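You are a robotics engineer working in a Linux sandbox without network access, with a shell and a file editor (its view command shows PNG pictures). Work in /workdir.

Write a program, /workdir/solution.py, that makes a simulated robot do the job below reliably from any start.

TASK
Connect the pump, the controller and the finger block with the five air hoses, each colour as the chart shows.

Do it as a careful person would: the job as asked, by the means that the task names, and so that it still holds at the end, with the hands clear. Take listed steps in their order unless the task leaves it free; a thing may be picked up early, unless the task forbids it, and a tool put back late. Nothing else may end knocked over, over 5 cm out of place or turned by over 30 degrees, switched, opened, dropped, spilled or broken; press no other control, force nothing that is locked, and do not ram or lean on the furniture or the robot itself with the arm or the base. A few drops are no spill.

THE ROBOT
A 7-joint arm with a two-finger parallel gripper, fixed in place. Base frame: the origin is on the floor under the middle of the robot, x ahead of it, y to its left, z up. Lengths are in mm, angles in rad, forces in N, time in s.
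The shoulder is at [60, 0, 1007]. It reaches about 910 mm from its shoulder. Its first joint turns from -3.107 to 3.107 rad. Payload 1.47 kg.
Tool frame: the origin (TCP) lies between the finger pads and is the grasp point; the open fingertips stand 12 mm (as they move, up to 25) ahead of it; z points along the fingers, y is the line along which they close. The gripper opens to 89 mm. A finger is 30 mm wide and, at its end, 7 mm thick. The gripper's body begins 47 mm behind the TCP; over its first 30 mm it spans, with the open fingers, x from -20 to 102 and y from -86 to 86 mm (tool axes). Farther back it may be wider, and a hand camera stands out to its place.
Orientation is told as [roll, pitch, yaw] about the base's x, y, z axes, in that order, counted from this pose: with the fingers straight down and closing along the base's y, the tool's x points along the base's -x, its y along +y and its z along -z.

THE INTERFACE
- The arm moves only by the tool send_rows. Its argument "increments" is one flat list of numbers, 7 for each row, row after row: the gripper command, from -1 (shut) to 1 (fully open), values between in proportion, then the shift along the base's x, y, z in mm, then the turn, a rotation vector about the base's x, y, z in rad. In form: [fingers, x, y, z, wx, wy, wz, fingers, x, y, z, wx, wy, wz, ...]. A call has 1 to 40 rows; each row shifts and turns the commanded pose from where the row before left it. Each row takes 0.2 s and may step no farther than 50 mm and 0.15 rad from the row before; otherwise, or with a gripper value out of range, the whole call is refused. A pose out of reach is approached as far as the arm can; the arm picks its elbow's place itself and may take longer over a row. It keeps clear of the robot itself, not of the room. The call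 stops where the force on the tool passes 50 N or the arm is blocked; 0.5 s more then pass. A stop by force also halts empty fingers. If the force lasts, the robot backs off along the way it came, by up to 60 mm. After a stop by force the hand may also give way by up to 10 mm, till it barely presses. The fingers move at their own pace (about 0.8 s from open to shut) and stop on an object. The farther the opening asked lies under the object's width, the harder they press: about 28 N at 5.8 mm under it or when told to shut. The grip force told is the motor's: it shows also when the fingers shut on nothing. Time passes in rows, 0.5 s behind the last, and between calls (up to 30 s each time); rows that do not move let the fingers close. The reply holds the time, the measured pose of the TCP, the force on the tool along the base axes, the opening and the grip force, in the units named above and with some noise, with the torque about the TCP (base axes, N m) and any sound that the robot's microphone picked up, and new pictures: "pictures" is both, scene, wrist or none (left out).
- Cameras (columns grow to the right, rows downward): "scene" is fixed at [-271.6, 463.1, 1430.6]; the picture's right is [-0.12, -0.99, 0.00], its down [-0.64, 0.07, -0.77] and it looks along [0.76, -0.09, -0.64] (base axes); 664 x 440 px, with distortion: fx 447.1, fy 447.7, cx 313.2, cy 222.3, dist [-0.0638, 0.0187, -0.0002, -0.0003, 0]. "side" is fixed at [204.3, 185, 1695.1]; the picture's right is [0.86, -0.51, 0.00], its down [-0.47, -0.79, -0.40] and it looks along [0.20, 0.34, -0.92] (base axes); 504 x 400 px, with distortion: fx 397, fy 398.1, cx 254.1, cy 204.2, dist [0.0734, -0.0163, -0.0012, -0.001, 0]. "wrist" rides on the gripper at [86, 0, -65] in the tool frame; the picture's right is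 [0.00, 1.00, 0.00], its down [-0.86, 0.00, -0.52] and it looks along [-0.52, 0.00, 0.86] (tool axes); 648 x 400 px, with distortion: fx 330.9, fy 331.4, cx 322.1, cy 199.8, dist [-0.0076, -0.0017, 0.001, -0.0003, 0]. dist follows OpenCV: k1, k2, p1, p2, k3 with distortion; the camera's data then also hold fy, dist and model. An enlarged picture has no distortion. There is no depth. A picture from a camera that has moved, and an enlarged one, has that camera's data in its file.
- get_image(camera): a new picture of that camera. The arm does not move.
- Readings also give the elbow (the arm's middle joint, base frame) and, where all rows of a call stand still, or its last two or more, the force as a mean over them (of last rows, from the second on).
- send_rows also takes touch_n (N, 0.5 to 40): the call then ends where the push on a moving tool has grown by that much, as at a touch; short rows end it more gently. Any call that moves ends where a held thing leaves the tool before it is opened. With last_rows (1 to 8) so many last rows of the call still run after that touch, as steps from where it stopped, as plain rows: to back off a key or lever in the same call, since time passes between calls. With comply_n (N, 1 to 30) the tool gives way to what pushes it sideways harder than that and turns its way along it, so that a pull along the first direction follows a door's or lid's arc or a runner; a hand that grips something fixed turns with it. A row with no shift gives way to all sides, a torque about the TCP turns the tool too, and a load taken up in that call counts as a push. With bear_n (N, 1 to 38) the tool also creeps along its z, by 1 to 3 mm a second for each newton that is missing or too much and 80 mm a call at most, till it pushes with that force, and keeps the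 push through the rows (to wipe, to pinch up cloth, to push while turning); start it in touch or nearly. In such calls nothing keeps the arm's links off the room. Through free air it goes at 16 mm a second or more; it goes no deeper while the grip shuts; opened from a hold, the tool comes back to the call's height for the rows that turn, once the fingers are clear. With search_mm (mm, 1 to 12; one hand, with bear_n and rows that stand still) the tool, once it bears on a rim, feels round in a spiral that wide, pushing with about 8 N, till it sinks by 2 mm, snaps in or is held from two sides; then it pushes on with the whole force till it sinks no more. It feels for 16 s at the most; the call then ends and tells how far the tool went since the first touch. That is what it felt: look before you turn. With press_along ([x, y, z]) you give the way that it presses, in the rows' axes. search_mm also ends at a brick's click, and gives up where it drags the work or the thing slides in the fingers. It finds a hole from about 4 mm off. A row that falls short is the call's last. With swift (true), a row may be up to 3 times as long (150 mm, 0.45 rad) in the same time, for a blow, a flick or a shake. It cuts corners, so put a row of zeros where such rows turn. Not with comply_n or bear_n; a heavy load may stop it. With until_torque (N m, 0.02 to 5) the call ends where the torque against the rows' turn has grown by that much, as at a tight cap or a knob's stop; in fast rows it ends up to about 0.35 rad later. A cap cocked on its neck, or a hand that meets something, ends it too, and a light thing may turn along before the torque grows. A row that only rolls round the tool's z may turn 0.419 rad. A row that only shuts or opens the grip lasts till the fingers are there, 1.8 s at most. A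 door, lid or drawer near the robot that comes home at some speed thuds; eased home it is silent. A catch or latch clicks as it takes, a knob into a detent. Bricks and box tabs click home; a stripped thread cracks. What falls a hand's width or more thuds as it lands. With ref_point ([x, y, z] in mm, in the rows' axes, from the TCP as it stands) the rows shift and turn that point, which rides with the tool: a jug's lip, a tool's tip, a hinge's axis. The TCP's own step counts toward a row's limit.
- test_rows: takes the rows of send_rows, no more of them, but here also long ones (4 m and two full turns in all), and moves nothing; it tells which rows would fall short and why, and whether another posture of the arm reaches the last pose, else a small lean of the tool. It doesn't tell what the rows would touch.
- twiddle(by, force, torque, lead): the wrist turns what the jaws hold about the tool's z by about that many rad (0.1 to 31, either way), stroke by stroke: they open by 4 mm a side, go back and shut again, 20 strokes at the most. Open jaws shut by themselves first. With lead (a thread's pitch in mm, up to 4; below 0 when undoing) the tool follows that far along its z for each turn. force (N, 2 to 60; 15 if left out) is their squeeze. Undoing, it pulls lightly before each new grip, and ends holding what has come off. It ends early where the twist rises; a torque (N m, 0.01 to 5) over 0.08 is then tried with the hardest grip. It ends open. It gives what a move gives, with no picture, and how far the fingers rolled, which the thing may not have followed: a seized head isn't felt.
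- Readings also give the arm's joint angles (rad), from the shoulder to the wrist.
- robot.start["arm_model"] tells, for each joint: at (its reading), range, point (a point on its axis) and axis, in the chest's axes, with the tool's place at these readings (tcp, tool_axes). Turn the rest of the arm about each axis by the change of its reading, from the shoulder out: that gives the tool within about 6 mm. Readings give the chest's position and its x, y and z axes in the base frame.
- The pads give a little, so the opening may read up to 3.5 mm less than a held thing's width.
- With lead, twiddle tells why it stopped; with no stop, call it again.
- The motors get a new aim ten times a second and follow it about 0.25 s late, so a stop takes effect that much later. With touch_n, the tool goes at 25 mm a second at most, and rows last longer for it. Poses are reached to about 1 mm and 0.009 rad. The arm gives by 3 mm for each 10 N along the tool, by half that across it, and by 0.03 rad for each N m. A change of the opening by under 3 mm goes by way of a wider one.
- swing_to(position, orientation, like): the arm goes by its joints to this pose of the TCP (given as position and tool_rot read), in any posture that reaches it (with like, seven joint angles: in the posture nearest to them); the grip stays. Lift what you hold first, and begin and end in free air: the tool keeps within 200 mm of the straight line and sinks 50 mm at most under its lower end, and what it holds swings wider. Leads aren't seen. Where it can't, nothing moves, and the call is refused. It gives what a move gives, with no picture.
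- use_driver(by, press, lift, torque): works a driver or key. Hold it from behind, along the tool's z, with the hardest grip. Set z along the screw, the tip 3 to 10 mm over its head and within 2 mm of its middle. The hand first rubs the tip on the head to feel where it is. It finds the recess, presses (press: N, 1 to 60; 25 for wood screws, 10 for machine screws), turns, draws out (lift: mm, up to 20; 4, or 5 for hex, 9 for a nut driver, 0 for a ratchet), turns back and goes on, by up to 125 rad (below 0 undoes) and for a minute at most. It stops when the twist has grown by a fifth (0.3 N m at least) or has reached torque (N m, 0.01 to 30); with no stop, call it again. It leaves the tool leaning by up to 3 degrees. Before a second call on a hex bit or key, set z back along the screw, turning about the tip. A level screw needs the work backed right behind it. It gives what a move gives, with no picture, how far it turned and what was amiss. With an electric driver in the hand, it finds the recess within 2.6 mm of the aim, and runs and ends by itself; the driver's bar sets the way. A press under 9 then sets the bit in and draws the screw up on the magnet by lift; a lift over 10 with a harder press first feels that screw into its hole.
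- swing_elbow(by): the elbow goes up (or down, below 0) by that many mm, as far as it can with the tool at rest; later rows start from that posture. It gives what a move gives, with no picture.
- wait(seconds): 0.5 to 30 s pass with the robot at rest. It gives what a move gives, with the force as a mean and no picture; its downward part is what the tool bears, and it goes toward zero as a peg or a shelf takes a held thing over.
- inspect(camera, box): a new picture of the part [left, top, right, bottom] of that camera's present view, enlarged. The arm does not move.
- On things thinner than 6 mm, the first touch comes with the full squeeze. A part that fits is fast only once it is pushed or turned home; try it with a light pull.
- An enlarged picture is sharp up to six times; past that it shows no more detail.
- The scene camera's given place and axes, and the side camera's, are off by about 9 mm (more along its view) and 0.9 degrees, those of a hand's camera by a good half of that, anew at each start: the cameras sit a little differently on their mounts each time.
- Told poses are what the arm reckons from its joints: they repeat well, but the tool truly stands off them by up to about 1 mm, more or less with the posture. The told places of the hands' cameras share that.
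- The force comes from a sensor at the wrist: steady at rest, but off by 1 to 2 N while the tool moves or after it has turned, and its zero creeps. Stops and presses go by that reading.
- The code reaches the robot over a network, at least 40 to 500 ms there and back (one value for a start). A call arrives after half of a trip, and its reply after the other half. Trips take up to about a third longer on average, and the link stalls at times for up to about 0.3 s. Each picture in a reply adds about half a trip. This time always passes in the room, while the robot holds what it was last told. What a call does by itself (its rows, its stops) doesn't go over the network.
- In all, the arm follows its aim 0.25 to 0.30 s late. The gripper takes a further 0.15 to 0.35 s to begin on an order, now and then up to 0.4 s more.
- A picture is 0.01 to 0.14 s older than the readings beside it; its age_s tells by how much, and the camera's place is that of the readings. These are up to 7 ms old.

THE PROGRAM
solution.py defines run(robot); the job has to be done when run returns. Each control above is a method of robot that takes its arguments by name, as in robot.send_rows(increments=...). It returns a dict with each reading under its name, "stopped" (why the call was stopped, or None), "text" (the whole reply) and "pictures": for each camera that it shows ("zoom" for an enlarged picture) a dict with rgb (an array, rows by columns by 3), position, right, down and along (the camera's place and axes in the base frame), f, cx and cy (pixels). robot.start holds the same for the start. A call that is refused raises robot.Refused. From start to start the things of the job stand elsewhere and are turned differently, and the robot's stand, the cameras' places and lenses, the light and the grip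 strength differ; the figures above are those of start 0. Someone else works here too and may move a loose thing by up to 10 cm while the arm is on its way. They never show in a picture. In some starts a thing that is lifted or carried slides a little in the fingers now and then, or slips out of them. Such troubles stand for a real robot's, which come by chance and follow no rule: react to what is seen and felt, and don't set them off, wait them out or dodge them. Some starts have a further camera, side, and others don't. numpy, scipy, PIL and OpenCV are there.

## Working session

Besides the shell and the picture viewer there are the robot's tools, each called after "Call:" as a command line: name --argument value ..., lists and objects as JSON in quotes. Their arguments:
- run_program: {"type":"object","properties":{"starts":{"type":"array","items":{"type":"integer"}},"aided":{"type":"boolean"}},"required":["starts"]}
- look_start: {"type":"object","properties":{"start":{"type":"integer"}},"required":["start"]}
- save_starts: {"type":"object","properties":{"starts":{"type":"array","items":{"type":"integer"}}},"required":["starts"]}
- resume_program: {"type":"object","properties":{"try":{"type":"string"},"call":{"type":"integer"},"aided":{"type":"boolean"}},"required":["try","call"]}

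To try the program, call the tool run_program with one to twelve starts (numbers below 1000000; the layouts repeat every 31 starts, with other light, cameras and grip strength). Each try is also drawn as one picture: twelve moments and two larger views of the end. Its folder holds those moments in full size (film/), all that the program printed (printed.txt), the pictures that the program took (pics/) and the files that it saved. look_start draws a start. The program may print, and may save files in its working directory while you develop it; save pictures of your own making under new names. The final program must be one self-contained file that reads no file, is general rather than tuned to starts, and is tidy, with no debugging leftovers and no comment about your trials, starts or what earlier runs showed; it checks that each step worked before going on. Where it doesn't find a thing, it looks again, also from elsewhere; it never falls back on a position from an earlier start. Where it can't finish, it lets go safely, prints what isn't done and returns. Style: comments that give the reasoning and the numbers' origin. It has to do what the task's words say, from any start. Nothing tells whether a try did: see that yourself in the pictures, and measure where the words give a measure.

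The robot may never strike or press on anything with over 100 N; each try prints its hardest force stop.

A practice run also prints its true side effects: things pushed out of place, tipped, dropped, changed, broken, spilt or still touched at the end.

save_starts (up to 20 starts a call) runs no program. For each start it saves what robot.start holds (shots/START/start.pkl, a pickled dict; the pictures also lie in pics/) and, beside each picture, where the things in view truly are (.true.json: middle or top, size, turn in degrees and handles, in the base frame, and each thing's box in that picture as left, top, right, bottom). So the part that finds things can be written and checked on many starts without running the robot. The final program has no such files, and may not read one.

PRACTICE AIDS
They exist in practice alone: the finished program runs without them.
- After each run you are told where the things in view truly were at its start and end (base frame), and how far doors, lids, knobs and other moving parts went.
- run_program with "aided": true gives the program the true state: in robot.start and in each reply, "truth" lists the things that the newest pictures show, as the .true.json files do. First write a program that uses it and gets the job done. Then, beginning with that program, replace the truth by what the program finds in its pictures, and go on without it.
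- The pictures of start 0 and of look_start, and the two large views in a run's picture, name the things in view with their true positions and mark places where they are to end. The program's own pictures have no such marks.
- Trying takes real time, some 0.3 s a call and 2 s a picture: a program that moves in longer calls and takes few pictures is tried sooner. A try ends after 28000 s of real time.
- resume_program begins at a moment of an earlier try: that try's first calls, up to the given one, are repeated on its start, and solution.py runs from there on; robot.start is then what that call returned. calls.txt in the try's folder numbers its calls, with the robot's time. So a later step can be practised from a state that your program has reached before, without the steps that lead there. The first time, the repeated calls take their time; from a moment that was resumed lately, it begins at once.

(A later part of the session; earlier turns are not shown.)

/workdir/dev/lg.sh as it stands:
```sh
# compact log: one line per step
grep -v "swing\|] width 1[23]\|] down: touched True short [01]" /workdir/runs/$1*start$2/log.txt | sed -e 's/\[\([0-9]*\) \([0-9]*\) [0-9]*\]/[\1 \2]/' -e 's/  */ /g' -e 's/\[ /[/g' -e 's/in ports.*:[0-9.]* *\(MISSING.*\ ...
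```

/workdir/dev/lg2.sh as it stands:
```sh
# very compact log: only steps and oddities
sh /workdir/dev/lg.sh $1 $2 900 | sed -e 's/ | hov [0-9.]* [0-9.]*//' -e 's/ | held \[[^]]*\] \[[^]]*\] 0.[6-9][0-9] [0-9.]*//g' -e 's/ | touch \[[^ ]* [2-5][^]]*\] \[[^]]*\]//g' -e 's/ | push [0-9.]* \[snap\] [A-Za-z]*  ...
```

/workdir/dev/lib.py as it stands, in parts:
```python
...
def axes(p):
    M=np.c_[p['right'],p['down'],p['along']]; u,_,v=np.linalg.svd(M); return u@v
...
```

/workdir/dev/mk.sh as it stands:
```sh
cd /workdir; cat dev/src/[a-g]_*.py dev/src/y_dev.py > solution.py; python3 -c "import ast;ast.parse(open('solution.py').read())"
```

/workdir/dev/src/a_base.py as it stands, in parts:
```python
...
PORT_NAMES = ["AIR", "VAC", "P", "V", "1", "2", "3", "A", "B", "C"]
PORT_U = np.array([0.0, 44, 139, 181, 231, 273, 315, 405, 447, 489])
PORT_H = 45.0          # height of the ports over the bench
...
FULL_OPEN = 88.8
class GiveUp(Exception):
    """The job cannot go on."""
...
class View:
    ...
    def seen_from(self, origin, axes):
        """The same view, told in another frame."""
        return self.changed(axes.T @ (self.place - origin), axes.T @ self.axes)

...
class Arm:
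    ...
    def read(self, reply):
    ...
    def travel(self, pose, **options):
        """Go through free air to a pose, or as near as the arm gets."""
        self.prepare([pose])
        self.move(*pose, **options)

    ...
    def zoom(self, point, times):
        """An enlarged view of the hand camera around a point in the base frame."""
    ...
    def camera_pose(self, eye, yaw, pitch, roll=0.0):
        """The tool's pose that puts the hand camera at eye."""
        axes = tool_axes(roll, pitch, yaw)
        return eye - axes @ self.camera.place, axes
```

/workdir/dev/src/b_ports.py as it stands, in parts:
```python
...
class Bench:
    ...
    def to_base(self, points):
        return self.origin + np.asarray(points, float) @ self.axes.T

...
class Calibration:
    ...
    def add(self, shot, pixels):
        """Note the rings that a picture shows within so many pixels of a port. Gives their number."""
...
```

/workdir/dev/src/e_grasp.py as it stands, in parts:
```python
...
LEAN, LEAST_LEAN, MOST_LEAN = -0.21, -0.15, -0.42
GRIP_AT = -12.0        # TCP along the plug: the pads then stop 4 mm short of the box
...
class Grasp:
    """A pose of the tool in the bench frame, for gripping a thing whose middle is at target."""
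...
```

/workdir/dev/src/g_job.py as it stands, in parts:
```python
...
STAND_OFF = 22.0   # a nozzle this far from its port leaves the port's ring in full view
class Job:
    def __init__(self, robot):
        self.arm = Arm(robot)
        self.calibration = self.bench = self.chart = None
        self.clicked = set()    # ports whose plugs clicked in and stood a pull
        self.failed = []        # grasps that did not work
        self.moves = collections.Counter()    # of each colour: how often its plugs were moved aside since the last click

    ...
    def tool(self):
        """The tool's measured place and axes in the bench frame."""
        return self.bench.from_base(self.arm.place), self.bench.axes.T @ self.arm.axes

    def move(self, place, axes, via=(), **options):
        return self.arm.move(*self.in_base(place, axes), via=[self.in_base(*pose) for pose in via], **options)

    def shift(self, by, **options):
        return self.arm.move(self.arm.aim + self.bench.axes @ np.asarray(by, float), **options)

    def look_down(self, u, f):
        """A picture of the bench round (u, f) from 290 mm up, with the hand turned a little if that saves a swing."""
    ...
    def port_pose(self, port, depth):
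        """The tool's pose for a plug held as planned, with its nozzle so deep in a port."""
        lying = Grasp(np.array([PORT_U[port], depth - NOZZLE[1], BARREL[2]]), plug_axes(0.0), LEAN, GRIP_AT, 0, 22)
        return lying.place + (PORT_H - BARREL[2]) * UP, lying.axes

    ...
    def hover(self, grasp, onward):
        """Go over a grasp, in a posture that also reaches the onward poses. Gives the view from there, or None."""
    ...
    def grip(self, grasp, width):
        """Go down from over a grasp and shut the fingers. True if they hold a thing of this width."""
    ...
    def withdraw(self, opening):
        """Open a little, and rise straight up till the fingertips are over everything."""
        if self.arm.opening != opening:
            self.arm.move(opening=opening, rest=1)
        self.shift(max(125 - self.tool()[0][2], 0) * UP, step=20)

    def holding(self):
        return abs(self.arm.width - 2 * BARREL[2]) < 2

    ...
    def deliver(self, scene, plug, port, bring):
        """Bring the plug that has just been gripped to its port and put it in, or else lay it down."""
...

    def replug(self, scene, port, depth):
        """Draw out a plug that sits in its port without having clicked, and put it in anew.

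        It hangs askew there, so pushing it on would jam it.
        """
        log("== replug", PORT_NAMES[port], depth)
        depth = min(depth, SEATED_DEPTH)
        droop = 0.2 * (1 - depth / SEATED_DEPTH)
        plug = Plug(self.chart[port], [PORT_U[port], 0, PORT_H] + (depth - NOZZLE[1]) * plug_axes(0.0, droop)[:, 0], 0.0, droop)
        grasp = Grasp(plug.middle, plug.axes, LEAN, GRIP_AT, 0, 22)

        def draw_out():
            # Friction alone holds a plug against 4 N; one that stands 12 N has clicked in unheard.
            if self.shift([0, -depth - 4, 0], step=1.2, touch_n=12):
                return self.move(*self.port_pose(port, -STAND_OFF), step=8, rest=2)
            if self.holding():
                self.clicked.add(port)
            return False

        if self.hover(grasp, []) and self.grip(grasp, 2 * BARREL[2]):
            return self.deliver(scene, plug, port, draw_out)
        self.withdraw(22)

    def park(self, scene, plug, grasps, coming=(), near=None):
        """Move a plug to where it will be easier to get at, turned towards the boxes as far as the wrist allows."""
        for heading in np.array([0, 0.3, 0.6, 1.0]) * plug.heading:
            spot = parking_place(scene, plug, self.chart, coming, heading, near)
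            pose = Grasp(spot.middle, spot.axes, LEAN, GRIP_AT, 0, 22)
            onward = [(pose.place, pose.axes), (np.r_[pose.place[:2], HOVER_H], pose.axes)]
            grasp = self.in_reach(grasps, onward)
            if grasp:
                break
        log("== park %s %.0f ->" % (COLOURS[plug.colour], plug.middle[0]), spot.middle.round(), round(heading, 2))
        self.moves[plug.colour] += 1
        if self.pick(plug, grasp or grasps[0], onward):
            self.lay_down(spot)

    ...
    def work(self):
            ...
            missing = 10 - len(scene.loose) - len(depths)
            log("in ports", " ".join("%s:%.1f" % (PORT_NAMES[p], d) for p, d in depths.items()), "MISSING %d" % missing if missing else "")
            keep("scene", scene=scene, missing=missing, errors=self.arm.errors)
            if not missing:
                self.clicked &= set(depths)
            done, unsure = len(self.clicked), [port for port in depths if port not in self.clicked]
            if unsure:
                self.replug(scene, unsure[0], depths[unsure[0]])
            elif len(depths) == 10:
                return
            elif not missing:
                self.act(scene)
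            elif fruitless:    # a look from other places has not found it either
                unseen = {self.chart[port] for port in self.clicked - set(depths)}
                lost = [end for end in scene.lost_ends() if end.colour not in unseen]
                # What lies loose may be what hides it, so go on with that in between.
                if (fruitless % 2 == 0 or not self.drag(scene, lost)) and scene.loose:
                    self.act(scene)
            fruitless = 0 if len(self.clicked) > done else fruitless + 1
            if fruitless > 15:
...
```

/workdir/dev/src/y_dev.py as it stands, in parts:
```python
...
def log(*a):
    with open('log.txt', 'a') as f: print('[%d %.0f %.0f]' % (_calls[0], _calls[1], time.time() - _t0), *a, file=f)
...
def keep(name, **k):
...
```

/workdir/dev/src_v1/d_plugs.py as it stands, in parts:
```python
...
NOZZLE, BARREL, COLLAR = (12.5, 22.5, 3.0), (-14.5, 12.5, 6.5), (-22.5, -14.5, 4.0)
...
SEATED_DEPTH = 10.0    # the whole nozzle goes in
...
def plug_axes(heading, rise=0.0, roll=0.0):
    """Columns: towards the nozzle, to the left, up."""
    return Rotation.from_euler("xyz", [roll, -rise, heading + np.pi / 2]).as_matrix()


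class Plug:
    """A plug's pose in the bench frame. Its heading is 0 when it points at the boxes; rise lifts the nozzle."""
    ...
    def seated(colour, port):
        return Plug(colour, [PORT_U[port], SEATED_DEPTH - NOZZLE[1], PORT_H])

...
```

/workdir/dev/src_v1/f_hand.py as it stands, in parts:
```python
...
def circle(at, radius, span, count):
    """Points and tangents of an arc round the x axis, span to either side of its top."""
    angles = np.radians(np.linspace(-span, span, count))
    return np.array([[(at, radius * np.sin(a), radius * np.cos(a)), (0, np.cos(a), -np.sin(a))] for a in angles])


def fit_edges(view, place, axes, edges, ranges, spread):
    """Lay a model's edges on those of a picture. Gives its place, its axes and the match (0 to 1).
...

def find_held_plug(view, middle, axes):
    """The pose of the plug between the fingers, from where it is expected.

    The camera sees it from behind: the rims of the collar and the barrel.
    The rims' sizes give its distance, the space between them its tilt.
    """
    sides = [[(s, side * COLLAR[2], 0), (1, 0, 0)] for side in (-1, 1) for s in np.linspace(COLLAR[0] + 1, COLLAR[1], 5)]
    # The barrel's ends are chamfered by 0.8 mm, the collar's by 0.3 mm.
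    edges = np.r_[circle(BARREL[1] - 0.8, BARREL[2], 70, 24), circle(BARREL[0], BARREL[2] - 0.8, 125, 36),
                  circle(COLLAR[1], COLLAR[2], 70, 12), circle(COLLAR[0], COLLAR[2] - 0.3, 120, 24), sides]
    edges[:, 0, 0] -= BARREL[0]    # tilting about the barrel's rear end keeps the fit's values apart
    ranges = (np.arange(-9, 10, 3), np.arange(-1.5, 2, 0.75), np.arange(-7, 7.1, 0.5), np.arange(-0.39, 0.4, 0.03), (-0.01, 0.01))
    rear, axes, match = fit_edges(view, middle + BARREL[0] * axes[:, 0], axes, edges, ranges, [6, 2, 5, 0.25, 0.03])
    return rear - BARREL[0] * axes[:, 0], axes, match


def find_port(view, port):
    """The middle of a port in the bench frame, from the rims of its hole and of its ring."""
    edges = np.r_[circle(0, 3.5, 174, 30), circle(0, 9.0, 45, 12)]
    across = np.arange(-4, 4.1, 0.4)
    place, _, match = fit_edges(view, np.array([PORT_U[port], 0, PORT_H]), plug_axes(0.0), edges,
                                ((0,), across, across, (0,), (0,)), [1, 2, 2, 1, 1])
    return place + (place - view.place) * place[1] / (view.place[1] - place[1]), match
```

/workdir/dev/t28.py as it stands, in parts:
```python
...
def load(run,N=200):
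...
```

Call:
run_program --starts '[96,98,100,101,103,104]'

```text
start 96: the program ran to its end; ended at 817 s after 332 calls; force stops 0; side effects: none; picture: runs/019_start96/film.png
truly, at the start (base frame, mm): red air hose middle [228.0, 389.0, 743.0]; red hose plug middle [298.0, 507.0, 746.0], turned -40.0 degrees; red hose plug middle [333.0, 477.0, 746.0], turned -40.0 degrees; yellow air hose middle [136.0, 443.0, 743.0]; yellow hose plug middle [203.0, 563.0, 746.0], turned -39.0 degrees; yellow hose plug middle [239.0, 534.0, 746.0], turned -39.0 degrees; blue air hose middle [398.0, 214.0, 743.0]; blue hose plug middle [496.0, 311.0, 746.0], turned -55.0 degrees; blue hose plug middle [522.0, 273.0, 746.0], turned -55.0 degrees; green air hose middle [298.0, 327.0, 743.0]; green hose plug middle [377.0, 439.0, 746.0], turned -45.0 degrees; green hose plug middle [410.0, 407.0, 746.0], turned -45.0 degrees; white air hose middle [351.0, 270.0, 743.0]; white hose plug middle [434.0, 379.0, 746.0], turned -47.0 degrees; white hose plug middle [465.0, 346.0, 746.0], turned -47.0 degrees; vent riser middle [20.0, 727.0, 775.0], turned -45.0 degrees
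truly, at the end (base frame, mm): red air hose middle [210.0, 474.0, 763.0]; red hose plug middle [241.0, 625.0, 785.0], turned -44.0 degrees; red hose plug middle [340.0, 527.0, 785.0], turned -45.0 degrees; yellow air hose middle [223.0, 459.0, 764.0]; yellow hose plug middle [273.0, 595.0, 785.0], turned -45.0 degrees; yellow hose plug middle [369.0, 498.0, 785.0], turned -46.0 degrees; blue air hose middle [402.0, 290.0, 766.0]; blue hose plug middle [405.0, 462.0, 784.0], turned -44.0 degrees; blue hose plug middle [557.0, 310.0, 785.0], turned -45.0 degrees; green air hose middle [415.0, 276.0, 766.0]; green hose plug middle [434.0, 433.0, 784.0], turned -45.0 degrees; green hose plug middle [587.0, 280.0, 785.0], turned -46.0 degrees; white air hose middle [395.0, 286.0, 760.0]; white hose plug middle [464.0, 403.0, 784.0], turned -45.0 degrees; white hose plug middle [528.0, 339.0, 784.0], turned -45.0 degrees; hose chart middle [600.0, 606.0, 956.0], turned -49.0 degrees
All ten plugs are in their ports.

start 98: the program ran to its end; ended at 548 s after 227 calls; force stops 0; side effects: none; picture: runs/019_start98/film.png
truly, at the start (base frame, mm): red air hose middle [248.0, 424.0, 743.0]; red hose plug middle [323.0, 538.0, 747.0], turned -44.0 degrees; red hose plug middle [356.0, 509.0, 746.0], turned -42.0 degrees; yellow air hose middle [269.0, 500.0, 744.0]; yellow hose plug middle [302.0, 634.0, 746.0], turned -20.0 degrees; yellow hose plug middle [342.0, 615.0, 746.0], turned -25.0 degrees; blue air hose middle [472.0, 281.0, 743.0]; blue hose plug middle [561.0, 386.0, 746.0], turned -50.0 degrees; blue hose plug middle [591.0, 351.0, 746.0], turned -50.0 degrees; green air hose middle [344.0, 434.0, 743.0]; green hose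 plug middle [438.0, 539.0, 746.0], turned -63.0 degrees; green hose plug middle [459.0, 498.0, 746.0], turned -63.0 degrees; white air hose middle [409.0, 355.0, 743.0]; white hose plug middle [505.0, 453.0, 746.0], turned -54.0 degrees; white hose plug middle [532.0, 416.0, 746.0], turned -54.0 degrees
truly, at the end (base frame, mm): red air hose middle [286.0, 547.0, 772.0]; red hose plug middle [410.0, 598.0, 785.0], turned 138.0 degrees; red hose plug middle [312.0, 696.0, 785.0], turned -44.0 degrees; yellow air hose middle [289.0, 536.0, 764.0]; yellow hose plug middle [343.0, 665.0, 785.0], turned -45.0 degrees; yellow hose plug middle [440.0, 569.0, 785.0], turned -45.0 degrees; blue air hose middle [476.0, 358.0, 767.0]; blue hose plug middle [476.0, 533.0, 785.0], turned -43.0 degrees; blue hose plug middle [628.0, 381.0, 785.0], turned -45.0 degrees; green air hose middle [488.0, 343.0, 767.0]; green hose plug middle [505.0, 503.0, 785.0], turned -45.0 degrees; green hose plug middle [657.0, 351.0, 785.0], turned -46.0 degrees; white air hose middle [465.0, 357.0, 760.0]; white hose plug middle [535.0, 474.0, 784.0], turned -45.0 degrees; white hose plug middle [598.0, 410.0, 784.0], turned -45.0 degrees; vent riser middle [91.0, 798.0, 775.0], turned -45.0 degrees
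All ten plugs are in their ports.

start 100: the program ran to its end; ended at 690 s after 254 calls; force stops 0; side effects: none; picture: runs/019_start100/film.png
truly, at the start (base frame, mm): red air hose middle [327.0, 383.0, 743.0]; red hose plug middle [412.0, 488.0, 746.0], turned -48.0 degrees; red hose plug middle [446.0, 457.0, 746.0], turned -49.0 degrees; yellow air hose middle [200.0, 394.0, 744.0]; yellow hose plug middle [274.0, 507.0, 748.0], turned 150.0 degrees; yellow hose plug middle [299.0, 481.0, 746.0], turned 128.0 degrees; blue air hose middle [585.0, 96.0, 743.0]; blue hose plug middle [617.0, 229.0, 746.0], turned -23.0 degrees; blue hose plug middle [659.0, 211.0, 746.0], turned -23.0 degrees; green air hose middle [365.0, 289.0, 743.0]; green hose plug middle [446.0, 400.0, 746.0], turned -46.0 degrees; green hose plug middle [478.0, 367.0, 746.0], turned -46.0 degrees; white air hose middle [477.0, 208.0, 743.0]; white hose plug middle [511.0, 341.0, 746.0], turned -24.0 degrees; white hose plug middle [553.0, 323.0, 746.0], turned -24.0 degrees; finger core middle [45.0, 618.0, 767.0], turned -45.0 degrees
truly, at the end (base frame, mm): red air hose middle [327.0, 436.0, 765.0]; red hose plug middle [348.0, 590.0, 785.0], turned -44.0 degrees; red hose plug middle [445.0, 492.0, 785.0], turned -45.0 degrees; yellow air hose middle [338.0, 427.0, 766.0]; yellow hose plug middle [378.0, 560.0, 785.0], turned 134.0 degrees; yellow hose plug middle [475.0, 463.0, 785.0], turned 135.0 degrees; blue air hose middle [498.0, 264.0, 763.0]; blue hose plug middle [511.0, 427.0, 785.0], turned -44.0 degrees; blue hose plug middle [663.0, 275.0, 785.0], turned -47.0 degrees; green air hose middle [527.0, 234.0, 766.0]; green hose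 plug middle [540.0, 397.0, 784.0], turned -45.0 degrees; green hose plug middle [693.0, 245.0, 785.0], turned -47.0 degrees; white air hose middle [516.0, 235.0, 763.0]; white hose plug middle [570.0, 368.0, 785.0], turned -45.0 degrees; white hose plug middle [634.0, 304.0, 785.0], turned -45.0 degrees; hose chart middle [681.0, 556.0, 956.0], turned -47.0 degrees
All ten plugs are in their ports.

start 101: the program ran to its end; ended at 676 s after 261 calls; force stops 0; side effects: none; picture: runs/019_start101/film.png
truly, at the start (base frame, mm): red air hose middle [260.0, 277.0, 746.0]; red hose plug middle [298.0, 404.0, 748.0], turned 169.0 degrees; red hose plug middle [334.0, 389.0, 746.0], turned 142.0 degrees; yellow air hose middle [151.0, 421.0, 743.0]; yellow hose plug middle [244.0, 523.0, 746.0], turned -52.0 degrees; yellow hose plug middle [272.0, 486.0, 746.0], turned -52.0 degrees; blue air hose middle [543.0, 88.0, 743.0]; blue hose plug middle [604.0, 212.0, 746.0], turned -36.0 degrees; blue hose plug middle [641.0, 185.0, 746.0], turned -36.0 degrees; green air hose middle [351.0, 259.0, 744.0]; green hose plug middle [444.0, 373.0, 746.0], turned -46.0 degrees; green hose plug middle [462.0, 322.0, 746.0], turned -42.0 degrees; white air hose middle [342.0, 190.0, 743.0]; white hose plug middle [402.0, 315.0, 746.0], turned -37.0 degrees; white hose plug middle [442.0, 284.0, 746.0], turned -37.0 degrees; hose chart middle [693.0, 494.0, 956.0], turned -39.0 degrees
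truly, at the end (base frame, mm): red air hose middle [277.0, 419.0, 770.0]; red hose plug middle [312.0, 555.0, 785.0], turned 136.0 degrees; red hose plug middle [410.0, 457.0, 785.0], turned 135.0 degrees; yellow air hose middle [298.0, 383.0, 762.0]; yellow hose plug middle [343.0, 524.0, 785.0], turned -45.0 degrees; yellow hose plug middle [440.0, 427.0, 785.0], turned -45.0 degrees; blue air hose middle [469.0, 222.0, 765.0]; blue hose plug middle [475.0, 392.0, 785.0], turned -45.0 degrees; blue hose plug middle [628.0, 239.0, 785.0], turned -47.0 degrees; green air hose middle [489.0, 208.0, 765.0]; green hose plug middle [505.0, 362.0, 785.0], turned -45.0 degrees; green hose plug middle [657.0, 210.0, 785.0], turned -46.0 degrees; white air hose middle [519.0, 191.0, 764.0]; white hose plug middle [534.0, 331.0, 785.0], turned -43.0 degrees; white hose plug middle [598.0, 269.0, 785.0], turned -45.0 degrees; hose chart middle [693.0, 494.0, 956.0], turned -39.0 degrees
All ten plugs are in their ports.

start 103: the program ran to its end; ended at 536 s after 221 calls; force stops 0; side effects: none; picture: runs/019_start103/film.png
truly, at the start (base frame, mm): red air hose middle [264.0, 351.0, 744.0]; red hose plug middle [366.0, 441.0, 746.0], turned -61.0 degrees; red hose plug middle [390.0, 408.0, 746.0], turned -55.0 degrees; yellow air hose middle [210.0, 358.0, 744.0]; yellow hose plug middle [251.0, 489.0, 746.0], turned -25.0 degrees; yellow hose plug middle [282.0, 473.0, 747.0], turned -20.0 degrees; blue air hose middle [520.0, 131.0, 743.0]; blue hose plug middle [598.0, 245.0, 746.0], turned -44.0 degrees; blue hose plug middle [631.0, 213.0, 746.0], turned -44.0 degrees; green air hose middle [335.0, 316.0, 743.0]; green hose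 plug middle [440.0, 404.0, 746.0], turned -60.0 degrees; green hose plug middle [463.0, 364.0, 746.0], turned -60.0 degrees; white air hose middle [456.0, 177.0, 743.0]; white hose plug middle [525.0, 296.0, 746.0], turned -39.0 degrees; white hose plug middle [561.0, 267.0, 746.0], turned -39.0 degrees; finger core middle [45.0, 618.0, 767.0], turned -45.0 degrees
truly, at the end (base frame, mm): red air hose middle [312.0, 455.0, 765.0]; red hose plug middle [445.0, 492.0, 785.0], turned -46.0 degrees; red hose plug middle [347.0, 590.0, 784.0], turned -45.0 degrees; yellow air hose middle [335.0, 417.0, 763.0]; yellow hose plug middle [378.0, 559.0, 785.0], turned -44.0 degrees; yellow hose plug middle [475.0, 463.0, 784.0], turned -45.0 degrees; blue air hose middle [519.0, 250.0, 764.0]; blue hose plug middle [511.0, 427.0, 785.0], turned -44.0 degrees; blue hose plug middle [664.0, 274.0, 785.0], turned -45.0 degrees; green air hose middle [536.0, 250.0, 768.0]; green hose plug middle [693.0, 245.0, 785.0], turned -47.0 degrees; green hose plug middle [541.0, 397.0, 785.0], turned -44.0 degrees; white air hose middle [514.0, 237.0, 760.0]; white hose plug middle [570.0, 368.0, 784.0], turned -45.0 degrees; white hose plug middle [634.0, 304.0, 785.0], turned -45.0 degrees; hose chart middle [682.0, 553.0, 956.0], turned -45.0 degrees
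All ten plugs are in their ports.

start 104: the program ran to its end; ended at 524 s after 221 calls; force stops 0; side effects: none; picture: runs/019_start104/film.png
truly, at the start (base frame, mm): red air hose middle [226.0, 334.0, 743.0]; red hose plug middle [322.0, 432.0, 746.0], turned -54.0 degrees; red hose plug middle [349.0, 395.0, 746.0], turned -54.0 degrees; yellow air hose middle [135.0, 506.0, 743.0]; yellow hose plug middle [261.0, 563.0, 746.0], turned -76.0 degrees; yellow hose plug middle [272.0, 518.0, 746.0], turned -76.0 degrees; blue air hose middle [492.0, 47.0, 743.0]; blue hose plug middle [528.0, 180.0, 746.0], turned -25.0 degrees; blue hose plug middle [569.0, 161.0, 746.0], turned -25.0 degrees; green air hose middle [292.0, 275.0, 743.0]; green hose plug middle [387.0, 374.0, 746.0], turned -54.0 degrees; green hose plug middle [415.0, 337.0, 746.0], turned -54.0 degrees; white air hose middle [401.0, 152.0, 743.0]; white hose plug middle [473.0, 269.0, 746.0], turned -41.0 degrees; white hose plug middle [508.0, 239.0, 746.0], turned -41.0 degrees
truly, at the end (base frame, mm): red air hose middle [279.0, 404.0, 762.0]; red hose plug middle [312.0, 555.0, 784.0], turned -45.0 degrees; red hose plug middle [410.0, 457.0, 785.0], turned -45.0 degrees; yellow air hose middle [290.0, 393.0, 762.0]; yellow hose plug middle [343.0, 524.0, 784.0], turned -45.0 degrees; yellow hose plug middle [440.0, 427.0, 784.0], turned -46.0 degrees; blue air hose middle [484.0, 215.0, 764.0]; blue hose plug middle [475.0, 391.0, 785.0], turned -44.0 degrees; blue hose plug middle [628.0, 239.0, 785.0], turned -45.0 degrees; green air hose middle [500.0, 215.0, 767.0]; green hose plug middle [657.0, 210.0, 785.0], turned -47.0 degrees; green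 hose plug middle [505.0, 362.0, 785.0], turned -44.0 degrees; white air hose middle [479.0, 201.0, 760.0]; white hose plug middle [535.0, 333.0, 785.0], turned -45.0 degrees; white hose plug middle [598.0, 268.0, 785.0], turned -45.0 degrees; hose chart middle [649.0, 536.0, 956.0], turned -40.0 degrees
All ten plugs are in their ports.
```

```bash
cd /workdir; for s in 96 98 100 101 103 104; do sh dev/lg2.sh 019 $s | grep -v -e '-> [A-Z0-9]* OK$' | cut -c1-200; done; grep -A12 "white.*-> 3" runs/019_start101/log.txt | cut -c1-170; grep "in ports" runs/019_start101/log.txt | tail -4
```

```text
[132 330] r170,-52,5°:0.11 r124,-55,5°:0.10 y63,-79,6°:0.11 y18,-84,6°:0.11
[132 330] == park yellow 18 -> [40. -134. 6.] 0.0
[187 468] y66,-121,4°:0.39 y37,-134,-6°:0.27
[187 468] == yellow 37 -> V | short 4.8 bite 5.5 [0.6 -0.9 4.8]
[199 501] y66,-121,4°:0.31 y37,-134,-4°:0.88
[199 501] == yellow 37 -> V | short 3.9 bite 3.1 [-0.2 0.7 3.9]
[229 572] y-0,-39,26°:inf
[229 572] == drag yellow by [47. -45. 0.] at [18. -75. 6.] cost 1.56 | short 7.4 bite 5.0 [0.4 1.6 7.4]
[241 605] y-1,-35,27°:inf
[241 605] == drag yellow by [46. -46. 0.] at [24. -88. 2.] cost 1.15 | short 6.9 bite 1.5 [0. 0.6 6.9]
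[251 629] y-1,-34,27°:inf
[251 629] == drag yellow by [36. -35. 0.] at [40. -119. 2.] cost 0.93 | short 4.7 bite 1.5 [-0.5 -0.7 4.7]
[262 655] y-1,-34,27°:inf
[262 655] == drag yellow by [48. -44. 0.] at [17. -70. 2.] cost 1.42 | width 4.4
[280 698] y7,-36,26°:inf
[280 698] == drag yellow by [35. -36. 0.] at [39. -106. 2.] cost 0.87 | width 3.5
[296 735] y20,-33,23°:1.16
[296 735] == drag yellow by [44. -47. 0.] at [36. -70. 2.] cost 0.51 | width 4.4
[312 772] y39,-22,18°:0.10
[312 772] == yellow 39 -> VAC OK | end

[150 376] b392,-29,-7°:0.39 w362,-28,-1°:0.32 y103,-6,52°^16:inf
[150 376] == drag yellow by [19. -23. 0.] at [142. -122. 32.] cost 0.60 | width 4.3
[205 503] w364,-24,-3°:0.11
[205 503] == white 364 -> A OK | end

[12 31] r164,-36,-4°:0.10 r119,-39,-3°:0.10 g251,-77,0°:0.10 g205,-77,0°:0.10 b446,-77,21°:0.10 b488,-59,21°:0.10 w334,-56,22°:0.10 w292,-73,21°:0.11 y43,-124,-8°:0.26 y7,-123,15°:0.21
[12 31] == park yellow 7 -> [-40. -123. 6.] 0.0
[105 296] g250,-77,0°:0.10 g204,-77,0°:0.10 b445,-76,21°:0.11 b488,-60,21°:0.13 y-41,-122,11°:0.10 y42,-131,-25°:0.15
[105 296] == park green 250 -> [350. -77. 6.] 0.0
[140 391] g368,-62,-10°:0.10 b488,-60,21°:0.10 b446,-77,22°:0.10 y-41,-122,12°:0.10 y43,-131,-25°:0.13
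[140 391] == blue 446 -> 1 | STOP stopped in row 7: the held thing left the tool
[233 636] y-39,-122,79°:0.10
[233 636] == yellow -39 -> VAC OK | end

[53 141] r98,-129,34°:0.18 r134,-114,7°:0.11 g265,-32,27°:0.11 g219,-51,23°:0.10 b494,-40,9°:0.10 b449,-47,8°:0.13 y-25,-83,-7°:0.10 y21,-89,-7°:0.10
[53 141] == park green 265 -> [350. -45. 6.] 0.0
[126 340] r133,-114,7°:0.13 r98,-129,34°:0.11 g341,-37,-12°:0.48 y-25,-83,-7°:0.10 y21,-89,-7°:0.10
[126 340] == green 341 -> C | blocked on the way down [339.7 -50.3 52.2]
[135 365] r133,-114,7°:0.15 r97,-129,34°:0.13 g340,-37,-10°:0.89 y-25,-83,-7°:0.13 y21,-89,-7°:0.10
[135 365] == green 340 -> C | blocked on the way down [343.3 -47.9 62.6]
[144 393] r133,-114,7°:0.17 r98,-129,34°:0.11 g339,-38,-11°:1.29 y-25,-83,-7°:0.10 y21,-89,-7°:0.10
[144 393] == drag green by [15. -26. 0.] at [332. -77. 10.] cost 0.51 | short 3.2 bite 7.0 [1.1 0.7 3.2] | width 4.5
[239 627] r77,-41,42°:0.10
[239 627] == red 77 -> AIR OK | end

[127 317] r119,-105,-16°:0.10 r160,-110,-10°:0.10 y37,-141,25°:0.11 y4,-153,21°:0.10
[127 317] == park red 160 -> [145. -135. 6.] -0.0
[201 493] r127,-42,-39°:0.10
[201 493] == red 127 -> P OK | end

[69 172] r95,-92,-8°:0.10 r140,-99,-9°:0.10 g163,-55,29°:0.13 w362,-97,3°:0.11 w316,-100,3°:0.10 y-41,-43,-30°:0.10 y-2,-67,-31°:0.11
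[69 172] == green 163 -> C OK | ports MISSING 1 | ports MISSING 1
[95 234] r95,-92,-9°:0.10 r140,-99,-8°:0.10 w364,-94,13°:0.10 y-41,-43,-30°:0.10 y-2,-66,-30°:0.10
[95 234] == white 364 -> A | touch [-0.3 1.8 0.2] [-1.3 -1.8 0.8] OK
[114 282] r95,-92,-8°:0.11 r140,-99,-9°:0.10 w300,-59,20°:0.23 y-41,-43,-30°:0.11 y-1,-67,-31°:0.10
[114 282] == white 300 -> 3 | no hover
[199 480] r86,-35,-6°:0.10
[199 480] == red 86 -> AIR OK | end
[34 88 133] == white 232 -> 3
[35 103 142] swing [ 0.61 -0.09  0.1   2.3   0.15  0.76  2.56]
[36 105 146] hover [-0.1 -0.3  0. ] 0.0 score 0.60 0.24
[38 112 154] down: touched True short 1.9 bite 6.0 [-0.3  0.1  1.9]
[40 114 159] width 12.8
[42 118 172] held [ 1.05  1.35 -0.74] [-0.    -0.011 -0.   ] 0.83 port [-0.09  0.    0.  ] 0.82
[44 124 180] aligned [-0.1 -3.3 -0.1] level -0.20 touch [-0.3  4.7 -0.7] [ 0.3 -3.4  0.1]
[45 126 184] push: depth 11.3 [  0.5 -10.5   2.9] ['snap'] False
[46 129 187] pull 5.5 N, back 0.1
[53 141 206] in ports 3:11.5 A:11.5 
[53 141 206] r98,-129,34°:0.18 r134,-114,7°:0.11 g265,-32,27°:0.11 g219,-51,23°:0.10 b494,-40,9°:0.10 b449,-47,8°:0.13 y-25,-83,-7°:0.10 y21,-89,-7°:0.10
[53 141 209] == park green 265 -> [350. -45.   6.] 0.0
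[54 152 216] hover [-0.1  0.2  0. ] 0.0 score 0.54 0.60
[199 534 729] in ports V:12.0 1:11.5 2:12.0 3:11.0 A:12.0 B:12.5 C:13.0 
[219 582 793] in ports VAC:10.5 V:11.5 1:11.5 2:12.0 3:11.0 A:11.0 B:11.5 C:13.0 
[239 627 854] in ports VAC:11.0 P:11.0 V:11.5 1:12.0 2:11.5 3:10.5 A:11.0 B:10.5 C:12.5 
[259 673 914] in ports AIR:13.0 VAC:11.0 P:11.5 V:11.5 1:11.5 2:11.5 3:11.0 A:12.0 B:11.5 C:13.0 
```

```bash
cd /workdir && echo runs/019_start101 > dev/resume.txt; echo "range(10)" > dev/clicked.txt; cat > dev/hook.py <<'E'
def work(self):
    arm = self.arm
    def tr():
        t = arm.reply.get('truth') or arm.robot.get_image(camera='scene').get('truth')
        log([ (x.get('name'), x.get('middle')) for x in t if 'plug' in str(x.get('name')) and ('white' in x['name'] or 'green' in x['name'])] if isinstance(t, list) else t)
    def look(tag):
        arm.travel(arm.camera_pose(self.bench.to_base([295, -25, 200]), self.bench.heading, 0.4), opening=FULL_OPEN, rest=2, picture=True)
        tr()
        v = arm.zoom(self.bench.to_base([294, -10, 45]), 3.5)
        cv2.imwrite('z%s.png' % tag, v.rgb[..., ::-1])
    look('a')
    grasp = Grasp(np.array([PORT_U[6], 9 - NOZZLE[1], PORT_H]), plug_axes(0.0), LEAN, GRIP_AT, 0, 22)
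    if self.hover(grasp, []) and self.grip(grasp, 13):
        f0 = self.tool()[0][1]
        for i in range(5):
            self.shift([0, -0.7, 0], rest=3)
            log('pull', (self.tool()[0][1] - f0).round(2), (self.bench.axes.T @ arm.force).round(1), arm.heard)
            if arm.force @ self.bench.axes[:, 1] > 7: break
        self.move(*self.tool(), rest=2)
        for i in range(10):
            self.shift([0, 0.8, 0], rest=3)
            log('push', (self.tool()[0][1] - f0).round(2), (self.bench.axes.T @ arm.force).round(1), arm.heard)
            if arm.force @ self.bench.axes[:, 1] < -12: break
        self.move(*self.tool(), rest=2)
    self.withdraw(22)
    look('b')
Job.work = work
E
tail -3 runs/019_start101/calls.txt
```

```text
259 673.0 s send_rows
260 674.8 s send_rows
261 675.8 s send_rows
```

Call:
resume_program --try "019_start101" --call 260 --aided true

```text
start 101: the program ran to its end; ended at 719 s after 27 calls; force stops 1, the hardest at 58 N; side effects: none; picture: runs/020_start101/film.png
truly, at the start (base frame, mm): red air hose middle [260.0, 277.0, 746.0]; red hose plug middle [298.0, 404.0, 748.0], turned 169.0 degrees; red hose plug middle [334.0, 389.0, 746.0], turned 142.0 degrees; yellow air hose middle [151.0, 421.0, 743.0]; yellow hose plug middle [244.0, 523.0, 746.0], turned -52.0 degrees; yellow hose plug middle [272.0, 486.0, 746.0], turned -52.0 degrees; blue air hose middle [543.0, 88.0, 743.0]; blue hose plug middle [604.0, 212.0, 746.0], turned -36.0 degrees; blue hose plug middle [641.0, 185.0, 746.0], turned -36.0 degrees; green air hose middle [351.0, 259.0, 744.0]; green hose plug middle [444.0, 373.0, 746.0], turned -46.0 degrees; green hose plug middle [462.0, 322.0, 746.0], turned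 -42.0 degrees; white air hose middle [342.0, 190.0, 743.0]; white hose plug middle [402.0, 315.0, 746.0], turned -37.0 degrees; white hose plug middle [442.0, 284.0, 746.0], turned -37.0 degrees; hose chart middle [693.0, 494.0, 956.0], turned -39.0 degrees
truly, at the end (base frame, mm): red air hose middle [277.0, 419.0, 770.0]; red hose plug middle [312.0, 555.0, 785.0], turned 136.0 degrees; red hose plug middle [410.0, 457.0, 785.0], turned 135.0 degrees; yellow air hose middle [298.0, 383.0, 762.0]; yellow hose plug middle [343.0, 524.0, 785.0], turned -45.0 degrees; yellow hose plug middle [440.0, 427.0, 785.0], turned -45.0 degrees; blue air hose middle [469.0, 222.0, 765.0]; blue hose plug middle [475.0, 392.0, 785.0], turned -45.0 degrees; blue hose plug middle [628.0, 239.0, 785.0], turned -47.0 degrees; green air hose middle [489.0, 208.0, 765.0]; green hose plug middle [505.0, 362.0, 785.0], turned -45.0 degrees; green hose plug middle [657.0, 210.0, 785.0], turned -46.0 degrees; white air hose middle [519.0, 191.0, 765.0]; white hose plug middle [535.0, 332.0, 785.0], turned -43.0 degrees; white hose plug middle [598.0, 269.0, 785.0], turned -45.0 degrees; hose chart middle [693.0, 494.0, 956.0], turned -39.0 degrees
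All ten plugs are in their ports.
```

```bash
cd /workdir && rm dev/hook.py; cut -c1-330 runs/020_start101/log.txt; grep -n "50 N\|passed" runs/020_start101/replies.txt | cut -c1-300; head -4 runs/020_start101/replies.txt | cut -c1-250; python3 -c "
import cv2,numpy as np
a=[cv2.imread('runs/020_start101/z%s.png'%t) for t in 'ab'];cv2.imwrite('dev/v/a.png',np.hstack(a))"
```

```text
[2 677 874] STOP stopped in row 7: the force on the tool passed its limit at 58 N (the readings are from after the stop); the commanded pose is now the measured one
[2 677 874] [('green hose plug', None), ('green hose plug', None), ('white hose plug', None), ('white hose plug', None)]
[6 685 883] down: touched False short -0.7 bite 7.0 [ 0.1 -0.3 -0.7]
[7 687 886] width 12.8
[8 689 888] pull -0.07 [2.8 1.9 0.2]        
[9 690 890] pull -0.14 [2.1 3.8 0.1]         
[10 692 893] pull -0.14 [2.7 5.7 0.2]          
[11 694 895] pull -0.14 [2.  7.5 0.1]           
[13 697 899] push 0.07 [ 1.1 -0.5  2.4]             
[14 698 902] push 0.07 [ 1.  -0.4  2.6]              
[15 700 904] push 0.14 [ 1.  -4.4  4. ]               
[16 702 906] push 0.43 [ 1.  -7.9  5.3]                
[17 703 908] push 0.43 [ 1.  -8.   5.3]                 
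[18 705 910] push 1.49 [ 0.5 -8.8  5.3]                  
[19 706 913] push 1.63 [  0.4 -11.8   6.6]                   
[20 708 915] push 1.63 [  0.3 -12.    6.7]                    
[24 716 924] [('green hose plug', None), ('green hose plug', None), ('white hose plug', None), ('white hose plug', None)]
[26 717 926] TEXT out of reach, approached as far as the arm can: row 1 (row 1: joint 7 at its end (1 is at the shoulder); short by 18.0 mm and 0.0 rad)
[27 718 928] TEXT out of reach, approached as far as the arm can: row 1 (row 1: joint 7 at its end (1 is at the shoulder); short by 13.0 mm and 0.0 rad)
[27 718 928] end
2:2 send_rows 9 {'pictures': 'wrist'} [677.4, [554.8, 325.5, 866.1], [-0.024, 0.349, 0.656], [-3.3, -3.6, 1.9], 88.8, [0.129, 1.084, 1.018, 0.997, -0.789, 1.777, -2.864], None, 'stopped in row 7: the force on the tool passed its limit at 58 N (the readings are from after the stop); the commanded pos
1 get_image 0 {'camera': 'wrist'} [None, None, None, None, None, None, None, None]
2 send_rows 9 {'pictures': 'wrist'} [677.4, [554.8, 325.5, 866.1], [-0.024, 0.349, 0.656], [-3.3, -3.6, 1.9], 88.8, [0.129, 1.084, 1.018, 0.997, -0.789, 1.777, -2.864], None, 'stopped in row 7: the force on the tool passed its limit at 58 N (the read
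3 inspect 0 {'camera': 'wrist', 'box': [310, 164, 495, 278]} [None, None, None, None, None, None, None, None]
4 send_rows 8 {'pictures': 'wrist'} [680.4, [523.9, 324.2, 839.4], [-0.014, -0.196, 0.815], [-0.2, 0.1, 0.0], 21.5, [-0.457, 0.84, 1.234, 1.946, -1.031, 0.904, -2.705], None, None]
```

View /workdir/dev/v/a.png

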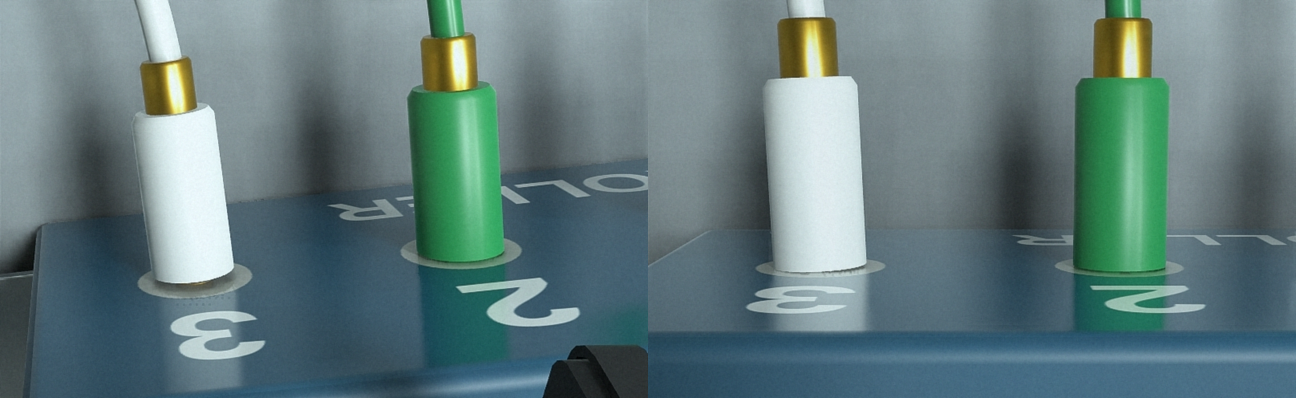

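```bash
cd /workdir && python3 - <<'E'
p='dev/src/f_hand.py'; s=open(p).read()
a=s.index("def find_held_plug"); b=s.index("def find_port")
s=s[:a]+'''def plug_rims():
    """The edges of a plug that show from behind and above, counted from the barrel's rear end."""
    sides = [[(s, side * COLLAR[2], 0), (1, 0, 0)] for side in (-1, 1) for s in np.linspace(COLLAR[0] + 1, COLLAR[1], 5)]
    # The barrel's ends are chamfered by 0.8 mm, the collar's by 0.3 mm.
    edges = np.r_[circle(BARREL[1] - 0.8, BARREL[2], 70, 24), circle(BARREL[0], BARREL[2] - 0.8, 125, 36),
                  circle(COLLAR[1], COLLAR[2], 70, 12), circle(COLLAR[0], COLLAR[2] - 0.3, 120, 24), sides]
    edges[:, 0, 0] -= BARREL[0]    # tilting about the barrel's rear end keeps a fit's values apart
    return edges


def find_held_plug(view, middle, axes):
    """The pose of the plug between the fingers, from where it is expected.

    The camera sees it from behind: the rims' sizes give its distance, the space between them its tilt.
    """
    ranges = (np.arange(-9, 10, 3), np.arange(-1.5, 2, 0.75), np.arange(-7, 7.1, 0.5), np.arange(-0.39, 0.4, 0.03), (-0.01, 0.01))
    rear, axes, match = fit_edges(view, middle + BARREL[0] * axes[:, 0], axes, plug_rims(), ranges, [6, 2, 5, 0.25, 0.03])
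    return rear - BARREL[0] * axes[:, 0], axes, match


'''+s[b:]+'''

def find_gap(view, port):
    """How far a plug in a port stands out from its seat, measured against the port's ring in the same picture."""
    across = np.arange(-5, 5.1, 0.4)
    mouth, axes, ring_match = fit_edges(view, np.array([PORT_U[port], 0, PORT_H]), plug_axes(0.0), circle(0, 9.0, 110, 36),
                               ((0,), across, across, (0,), (0,)), [1, 3, 3, 1, 1])
    seat = mouth + (BARREL[0] - BARREL[1]) * axes[:, 0]
    rear, _, match = fit_edges(view, seat, axes, plug_rims(), ((0,), across[9:17], across, (0,), (-0.04, 0, 0.04)), [1, 2, 5, 1, 0.1])
    ray = rear - view.place
    log("gap", PORT_NAMES[port], (mouth - [PORT_U[port], 0, PORT_H]).round(1), "%.2f %.2f" % (ring_match, match), (seat - rear - ray * (seat - rear)[2] / ray[2]).round(2))
    return (seat - rear - ray * (seat - rear)[2] / ray[2])[1]
'''
open(p,'w').write(s)
E
cat > dev/hook.py <<'E'
def work(self):
    for port in range(10):
        self.look_down(PORT_U[port], -40)
        view = self.arm.zoom(self.bench.to_base(Plug.seated(0, port).middle), 6).seen_from(self.bench.origin, self.bench.axes)
        keep("gap", view=view, port=port)
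        find_gap(view, port)
Job.work = work
E
sh dev/mk.sh
```

```text
(no output)
```

Call:
resume_program --try "019_start101" --call 260

```text
start 101: the program ran to its end; ended at 699 s after 23 calls; force stops 0; side effects: none; picture: runs/021_start101/film.png
truly, at the start (base frame, mm): red air hose middle [260.0, 277.0, 746.0]; red hose plug middle [298.0, 404.0, 748.0], turned 169.0 degrees; red hose plug middle [334.0, 389.0, 746.0], turned 142.0 degrees; yellow air hose middle [151.0, 421.0, 743.0]; yellow hose plug middle [244.0, 523.0, 746.0], turned -52.0 degrees; yellow hose plug middle [272.0, 486.0, 746.0], turned -52.0 degrees; blue air hose middle [543.0, 88.0, 743.0]; blue hose plug middle [604.0, 212.0, 746.0], turned -36.0 degrees; blue hose plug middle [641.0, 185.0, 746.0], turned -36.0 degrees; green air hose middle [351.0, 259.0, 744.0]; green hose plug middle [444.0, 373.0, 746.0], turned -46.0 degrees; green hose plug middle [462.0, 322.0, 746.0], turned -42.0 degrees; white air hose middle [342.0, 190.0, 743.0]; white hose plug middle [402.0, 315.0, 746.0], turned -37.0 degrees; white hose plug middle [442.0, 284.0, 746.0], turned -37.0 degrees; hose chart middle [693.0, 494.0, 956.0], turned -39.0 degrees
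truly, at the end (base frame, mm): red air hose middle [277.0, 419.0, 770.0]; red hose plug middle [312.0, 555.0, 785.0], turned 136.0 degrees; red hose plug middle [410.0, 457.0, 785.0], turned 135.0 degrees; yellow air hose middle [298.0, 383.0, 762.0]; yellow hose plug middle [343.0, 524.0, 785.0], turned -45.0 degrees; yellow hose plug middle [440.0, 427.0, 785.0], turned -45.0 degrees; blue air hose middle [469.0, 222.0, 765.0]; blue hose plug middle [475.0, 392.0, 785.0], turned -45.0 degrees; blue hose plug middle [628.0, 239.0, 785.0], turned -47.0 degrees; green air hose middle [489.0, 208.0, 765.0]; green hose plug middle [505.0, 362.0, 785.0], turned -45.0 degrees; green hose plug middle [657.0, 210.0, 785.0], turned -46.0 degrees; white air hose middle [519.0, 191.0, 764.0]; white hose plug middle [534.0, 331.0, 785.0], turned -43.0 degrees; white hose plug middle [598.0, 269.0, 785.0], turned -45.0 degrees; hose chart middle [693.0, 494.0, 956.0], turned -39.0 degrees
All ten plugs are in their ports.
```

```bash
cd /workdir && rm dev/hook.py; cut -c1-200 runs/021_start101/log.txt; python3 -c "
import cv2,numpy as np,glob,pickle
a=[cv2.resize(pickle.load(open(f,'rb'))['view']['rgb'][:,150:500,::-1],None,fx=.6,fy=.6) for f in sorted(glob.glob('runs/021_start101/gap*.pkl'))]
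cv2.imwrite('dev/v/a.png',np.vstack([np.hstack(a[:5]),np.hstack(a[5:])]))"
```

```text
[3 679 8] gap AIR [-0.1  0.3  0.2] 0.75 0.60 [-0.33 -0.81  0.  ]
[5 680 11] gap VAC [-0.2  0.3  0.2] 0.77 0.63 [-0.09 -0.47  0.  ]
[7 683 15] gap P [-0.1  0.1  0.1] 0.85 0.55 [-0.05  0.05  0.  ]
[9 684 18] gap V [ 0.1 -0.  -0. ] 0.82 0.59 [ 0.18 -0.19  0.  ]
[11 686 22] gap 1 [0.  0.1 0. ] 0.84 0.60 [-0.16 -0.37  0.  ]
[13 688 25] gap 2 [-0.3  0.1  0.1] 0.86 0.56 [ 0.   -0.37  0.  ]
[15 690 29] gap 3 [0.1 0.  0. ] 0.80 0.66 [-0.98  0.96  0.  ]
[17 692 32] gap A [ 0.1 -0.2 -0.1] 0.91 0.68 [ 0.14 -0.17  0.  ]
[19 694 36] gap B [ 0.1 -0.2 -0.1] 0.92 0.65 [ 0.91 -0.17  0.  ]
[21 696 39] gap C [-0.1  0.  -0. ] 0.92 0.62 [ 0.72 -0.71  0.  ]
[23 699 41] end
```

View /workdir/dev/v/a.png

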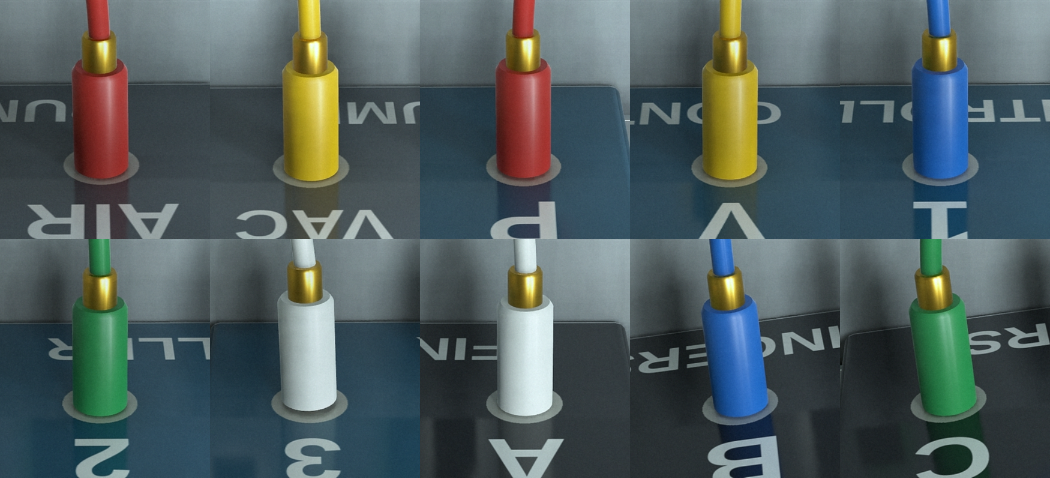

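```bash
cd /workdir && python3 - <<'E'
p='dev/src/g_job.py'; s=open(p).read()
a=s.index("    def replug("); b=s.index("    def park(")
s=s[:a]+'''    def grip_in_port(self, port, depth):
        """Grip a plug that sits so deep in its port, where it droops the more the less deep it is. Gives it, or None."""
        depth = min(depth, SEATED_DEPTH)
        droop = 0.2 * (1 - depth / SEATED_DEPTH)
        middle = [PORT_U[port], 0, PORT_H] + (depth - NOZZLE[1]) * plug_axes(0.0, droop)[:, 0]
        plug = Plug(self.chart[port], middle, 0.0, droop)
        grasp = Grasp(plug.middle, plug.axes, LEAN, GRIP_AT, 0, 22)
        if self.hover(grasp, []) and self.grip(grasp, 2 * BARREL[2]):
            return plug
        self.withdraw(22)
        return None

    def replug(self, scene, port, depth):
        """Draw out a plug that sits in its port without having clicked, and put it in anew: pushing it on would jam it."""
        log("== replug", PORT_NAMES[port], depth)

        def draw_out():
            # Friction alone holds a plug against 4 to 9 N; one that stands 12 N has clicked in unheard.
            if self.shift([0, -depth - 4, 0], step=1.2, touch_n=12):
                return self.move(*self.port_pose(port, -STAND_OFF), step=8, rest=2)
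            if self.holding():
                self.clicked.add(port)
            return False

        plug = self.grip_in_port(port, depth)
        if plug:
            self.deliver(scene, plug, port, draw_out)

    def all_home(self):
        """Look at each plug closely, as a tug on its hose may have drawn it out a little, and press such ones home."""
        gaps = {}
        for port in range(10)[::-1 if self.tool()[0][0] > PORT_U.mean() else 1]:
            self.look_down(PORT_U[port], -40)
            view = self.arm.zoom(self.bench.to_base(Plug.seated(0, port).middle), 6)
            gaps[port] = find_gap(view.seen_from(self.bench.origin, self.bench.axes), port)
            keep("gap", view=view.seen_from(self.bench.origin, self.bench.axes), port=port)
        short = [port for port, gap in gaps.items() if gap > 0.5]    # plugs that are home measure -0.8 to 0.1
        for port in short:
            log("== press", PORT_NAMES[port], gaps[port])
            self.presses[port] += 1
            if gaps[port] > 2.2 or self.presses[port] > 2:    # the catch has let go, or it jams
                self.clicked.discard(port)
            elif self.grip_in_port(port, SEATED_DEPTH - gaps[port]):
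                self.shift([0, gaps[port] + 6, 0], step=1.2, touch_n=13)
                self.withdraw(22)
        if any(self.presses[port] > 4 for port in short):
            raise GiveUp("a plug does not go all the way in")
        return not short

'''+s[b:]
s=s.replace('''            elif len(depths) == 10:
                return
''','''            elif len(depths) == 10:
                if self.all_home():
                    return
''')
s=s.replace('''        self.moves = collections''','''        self.presses = collections.Counter()    # of each port: how often its plug was found standing out
        self.moves = collections''')
open(p,'w').write(s)
E
sh dev/mk.sh
```

```text
(no output)
```

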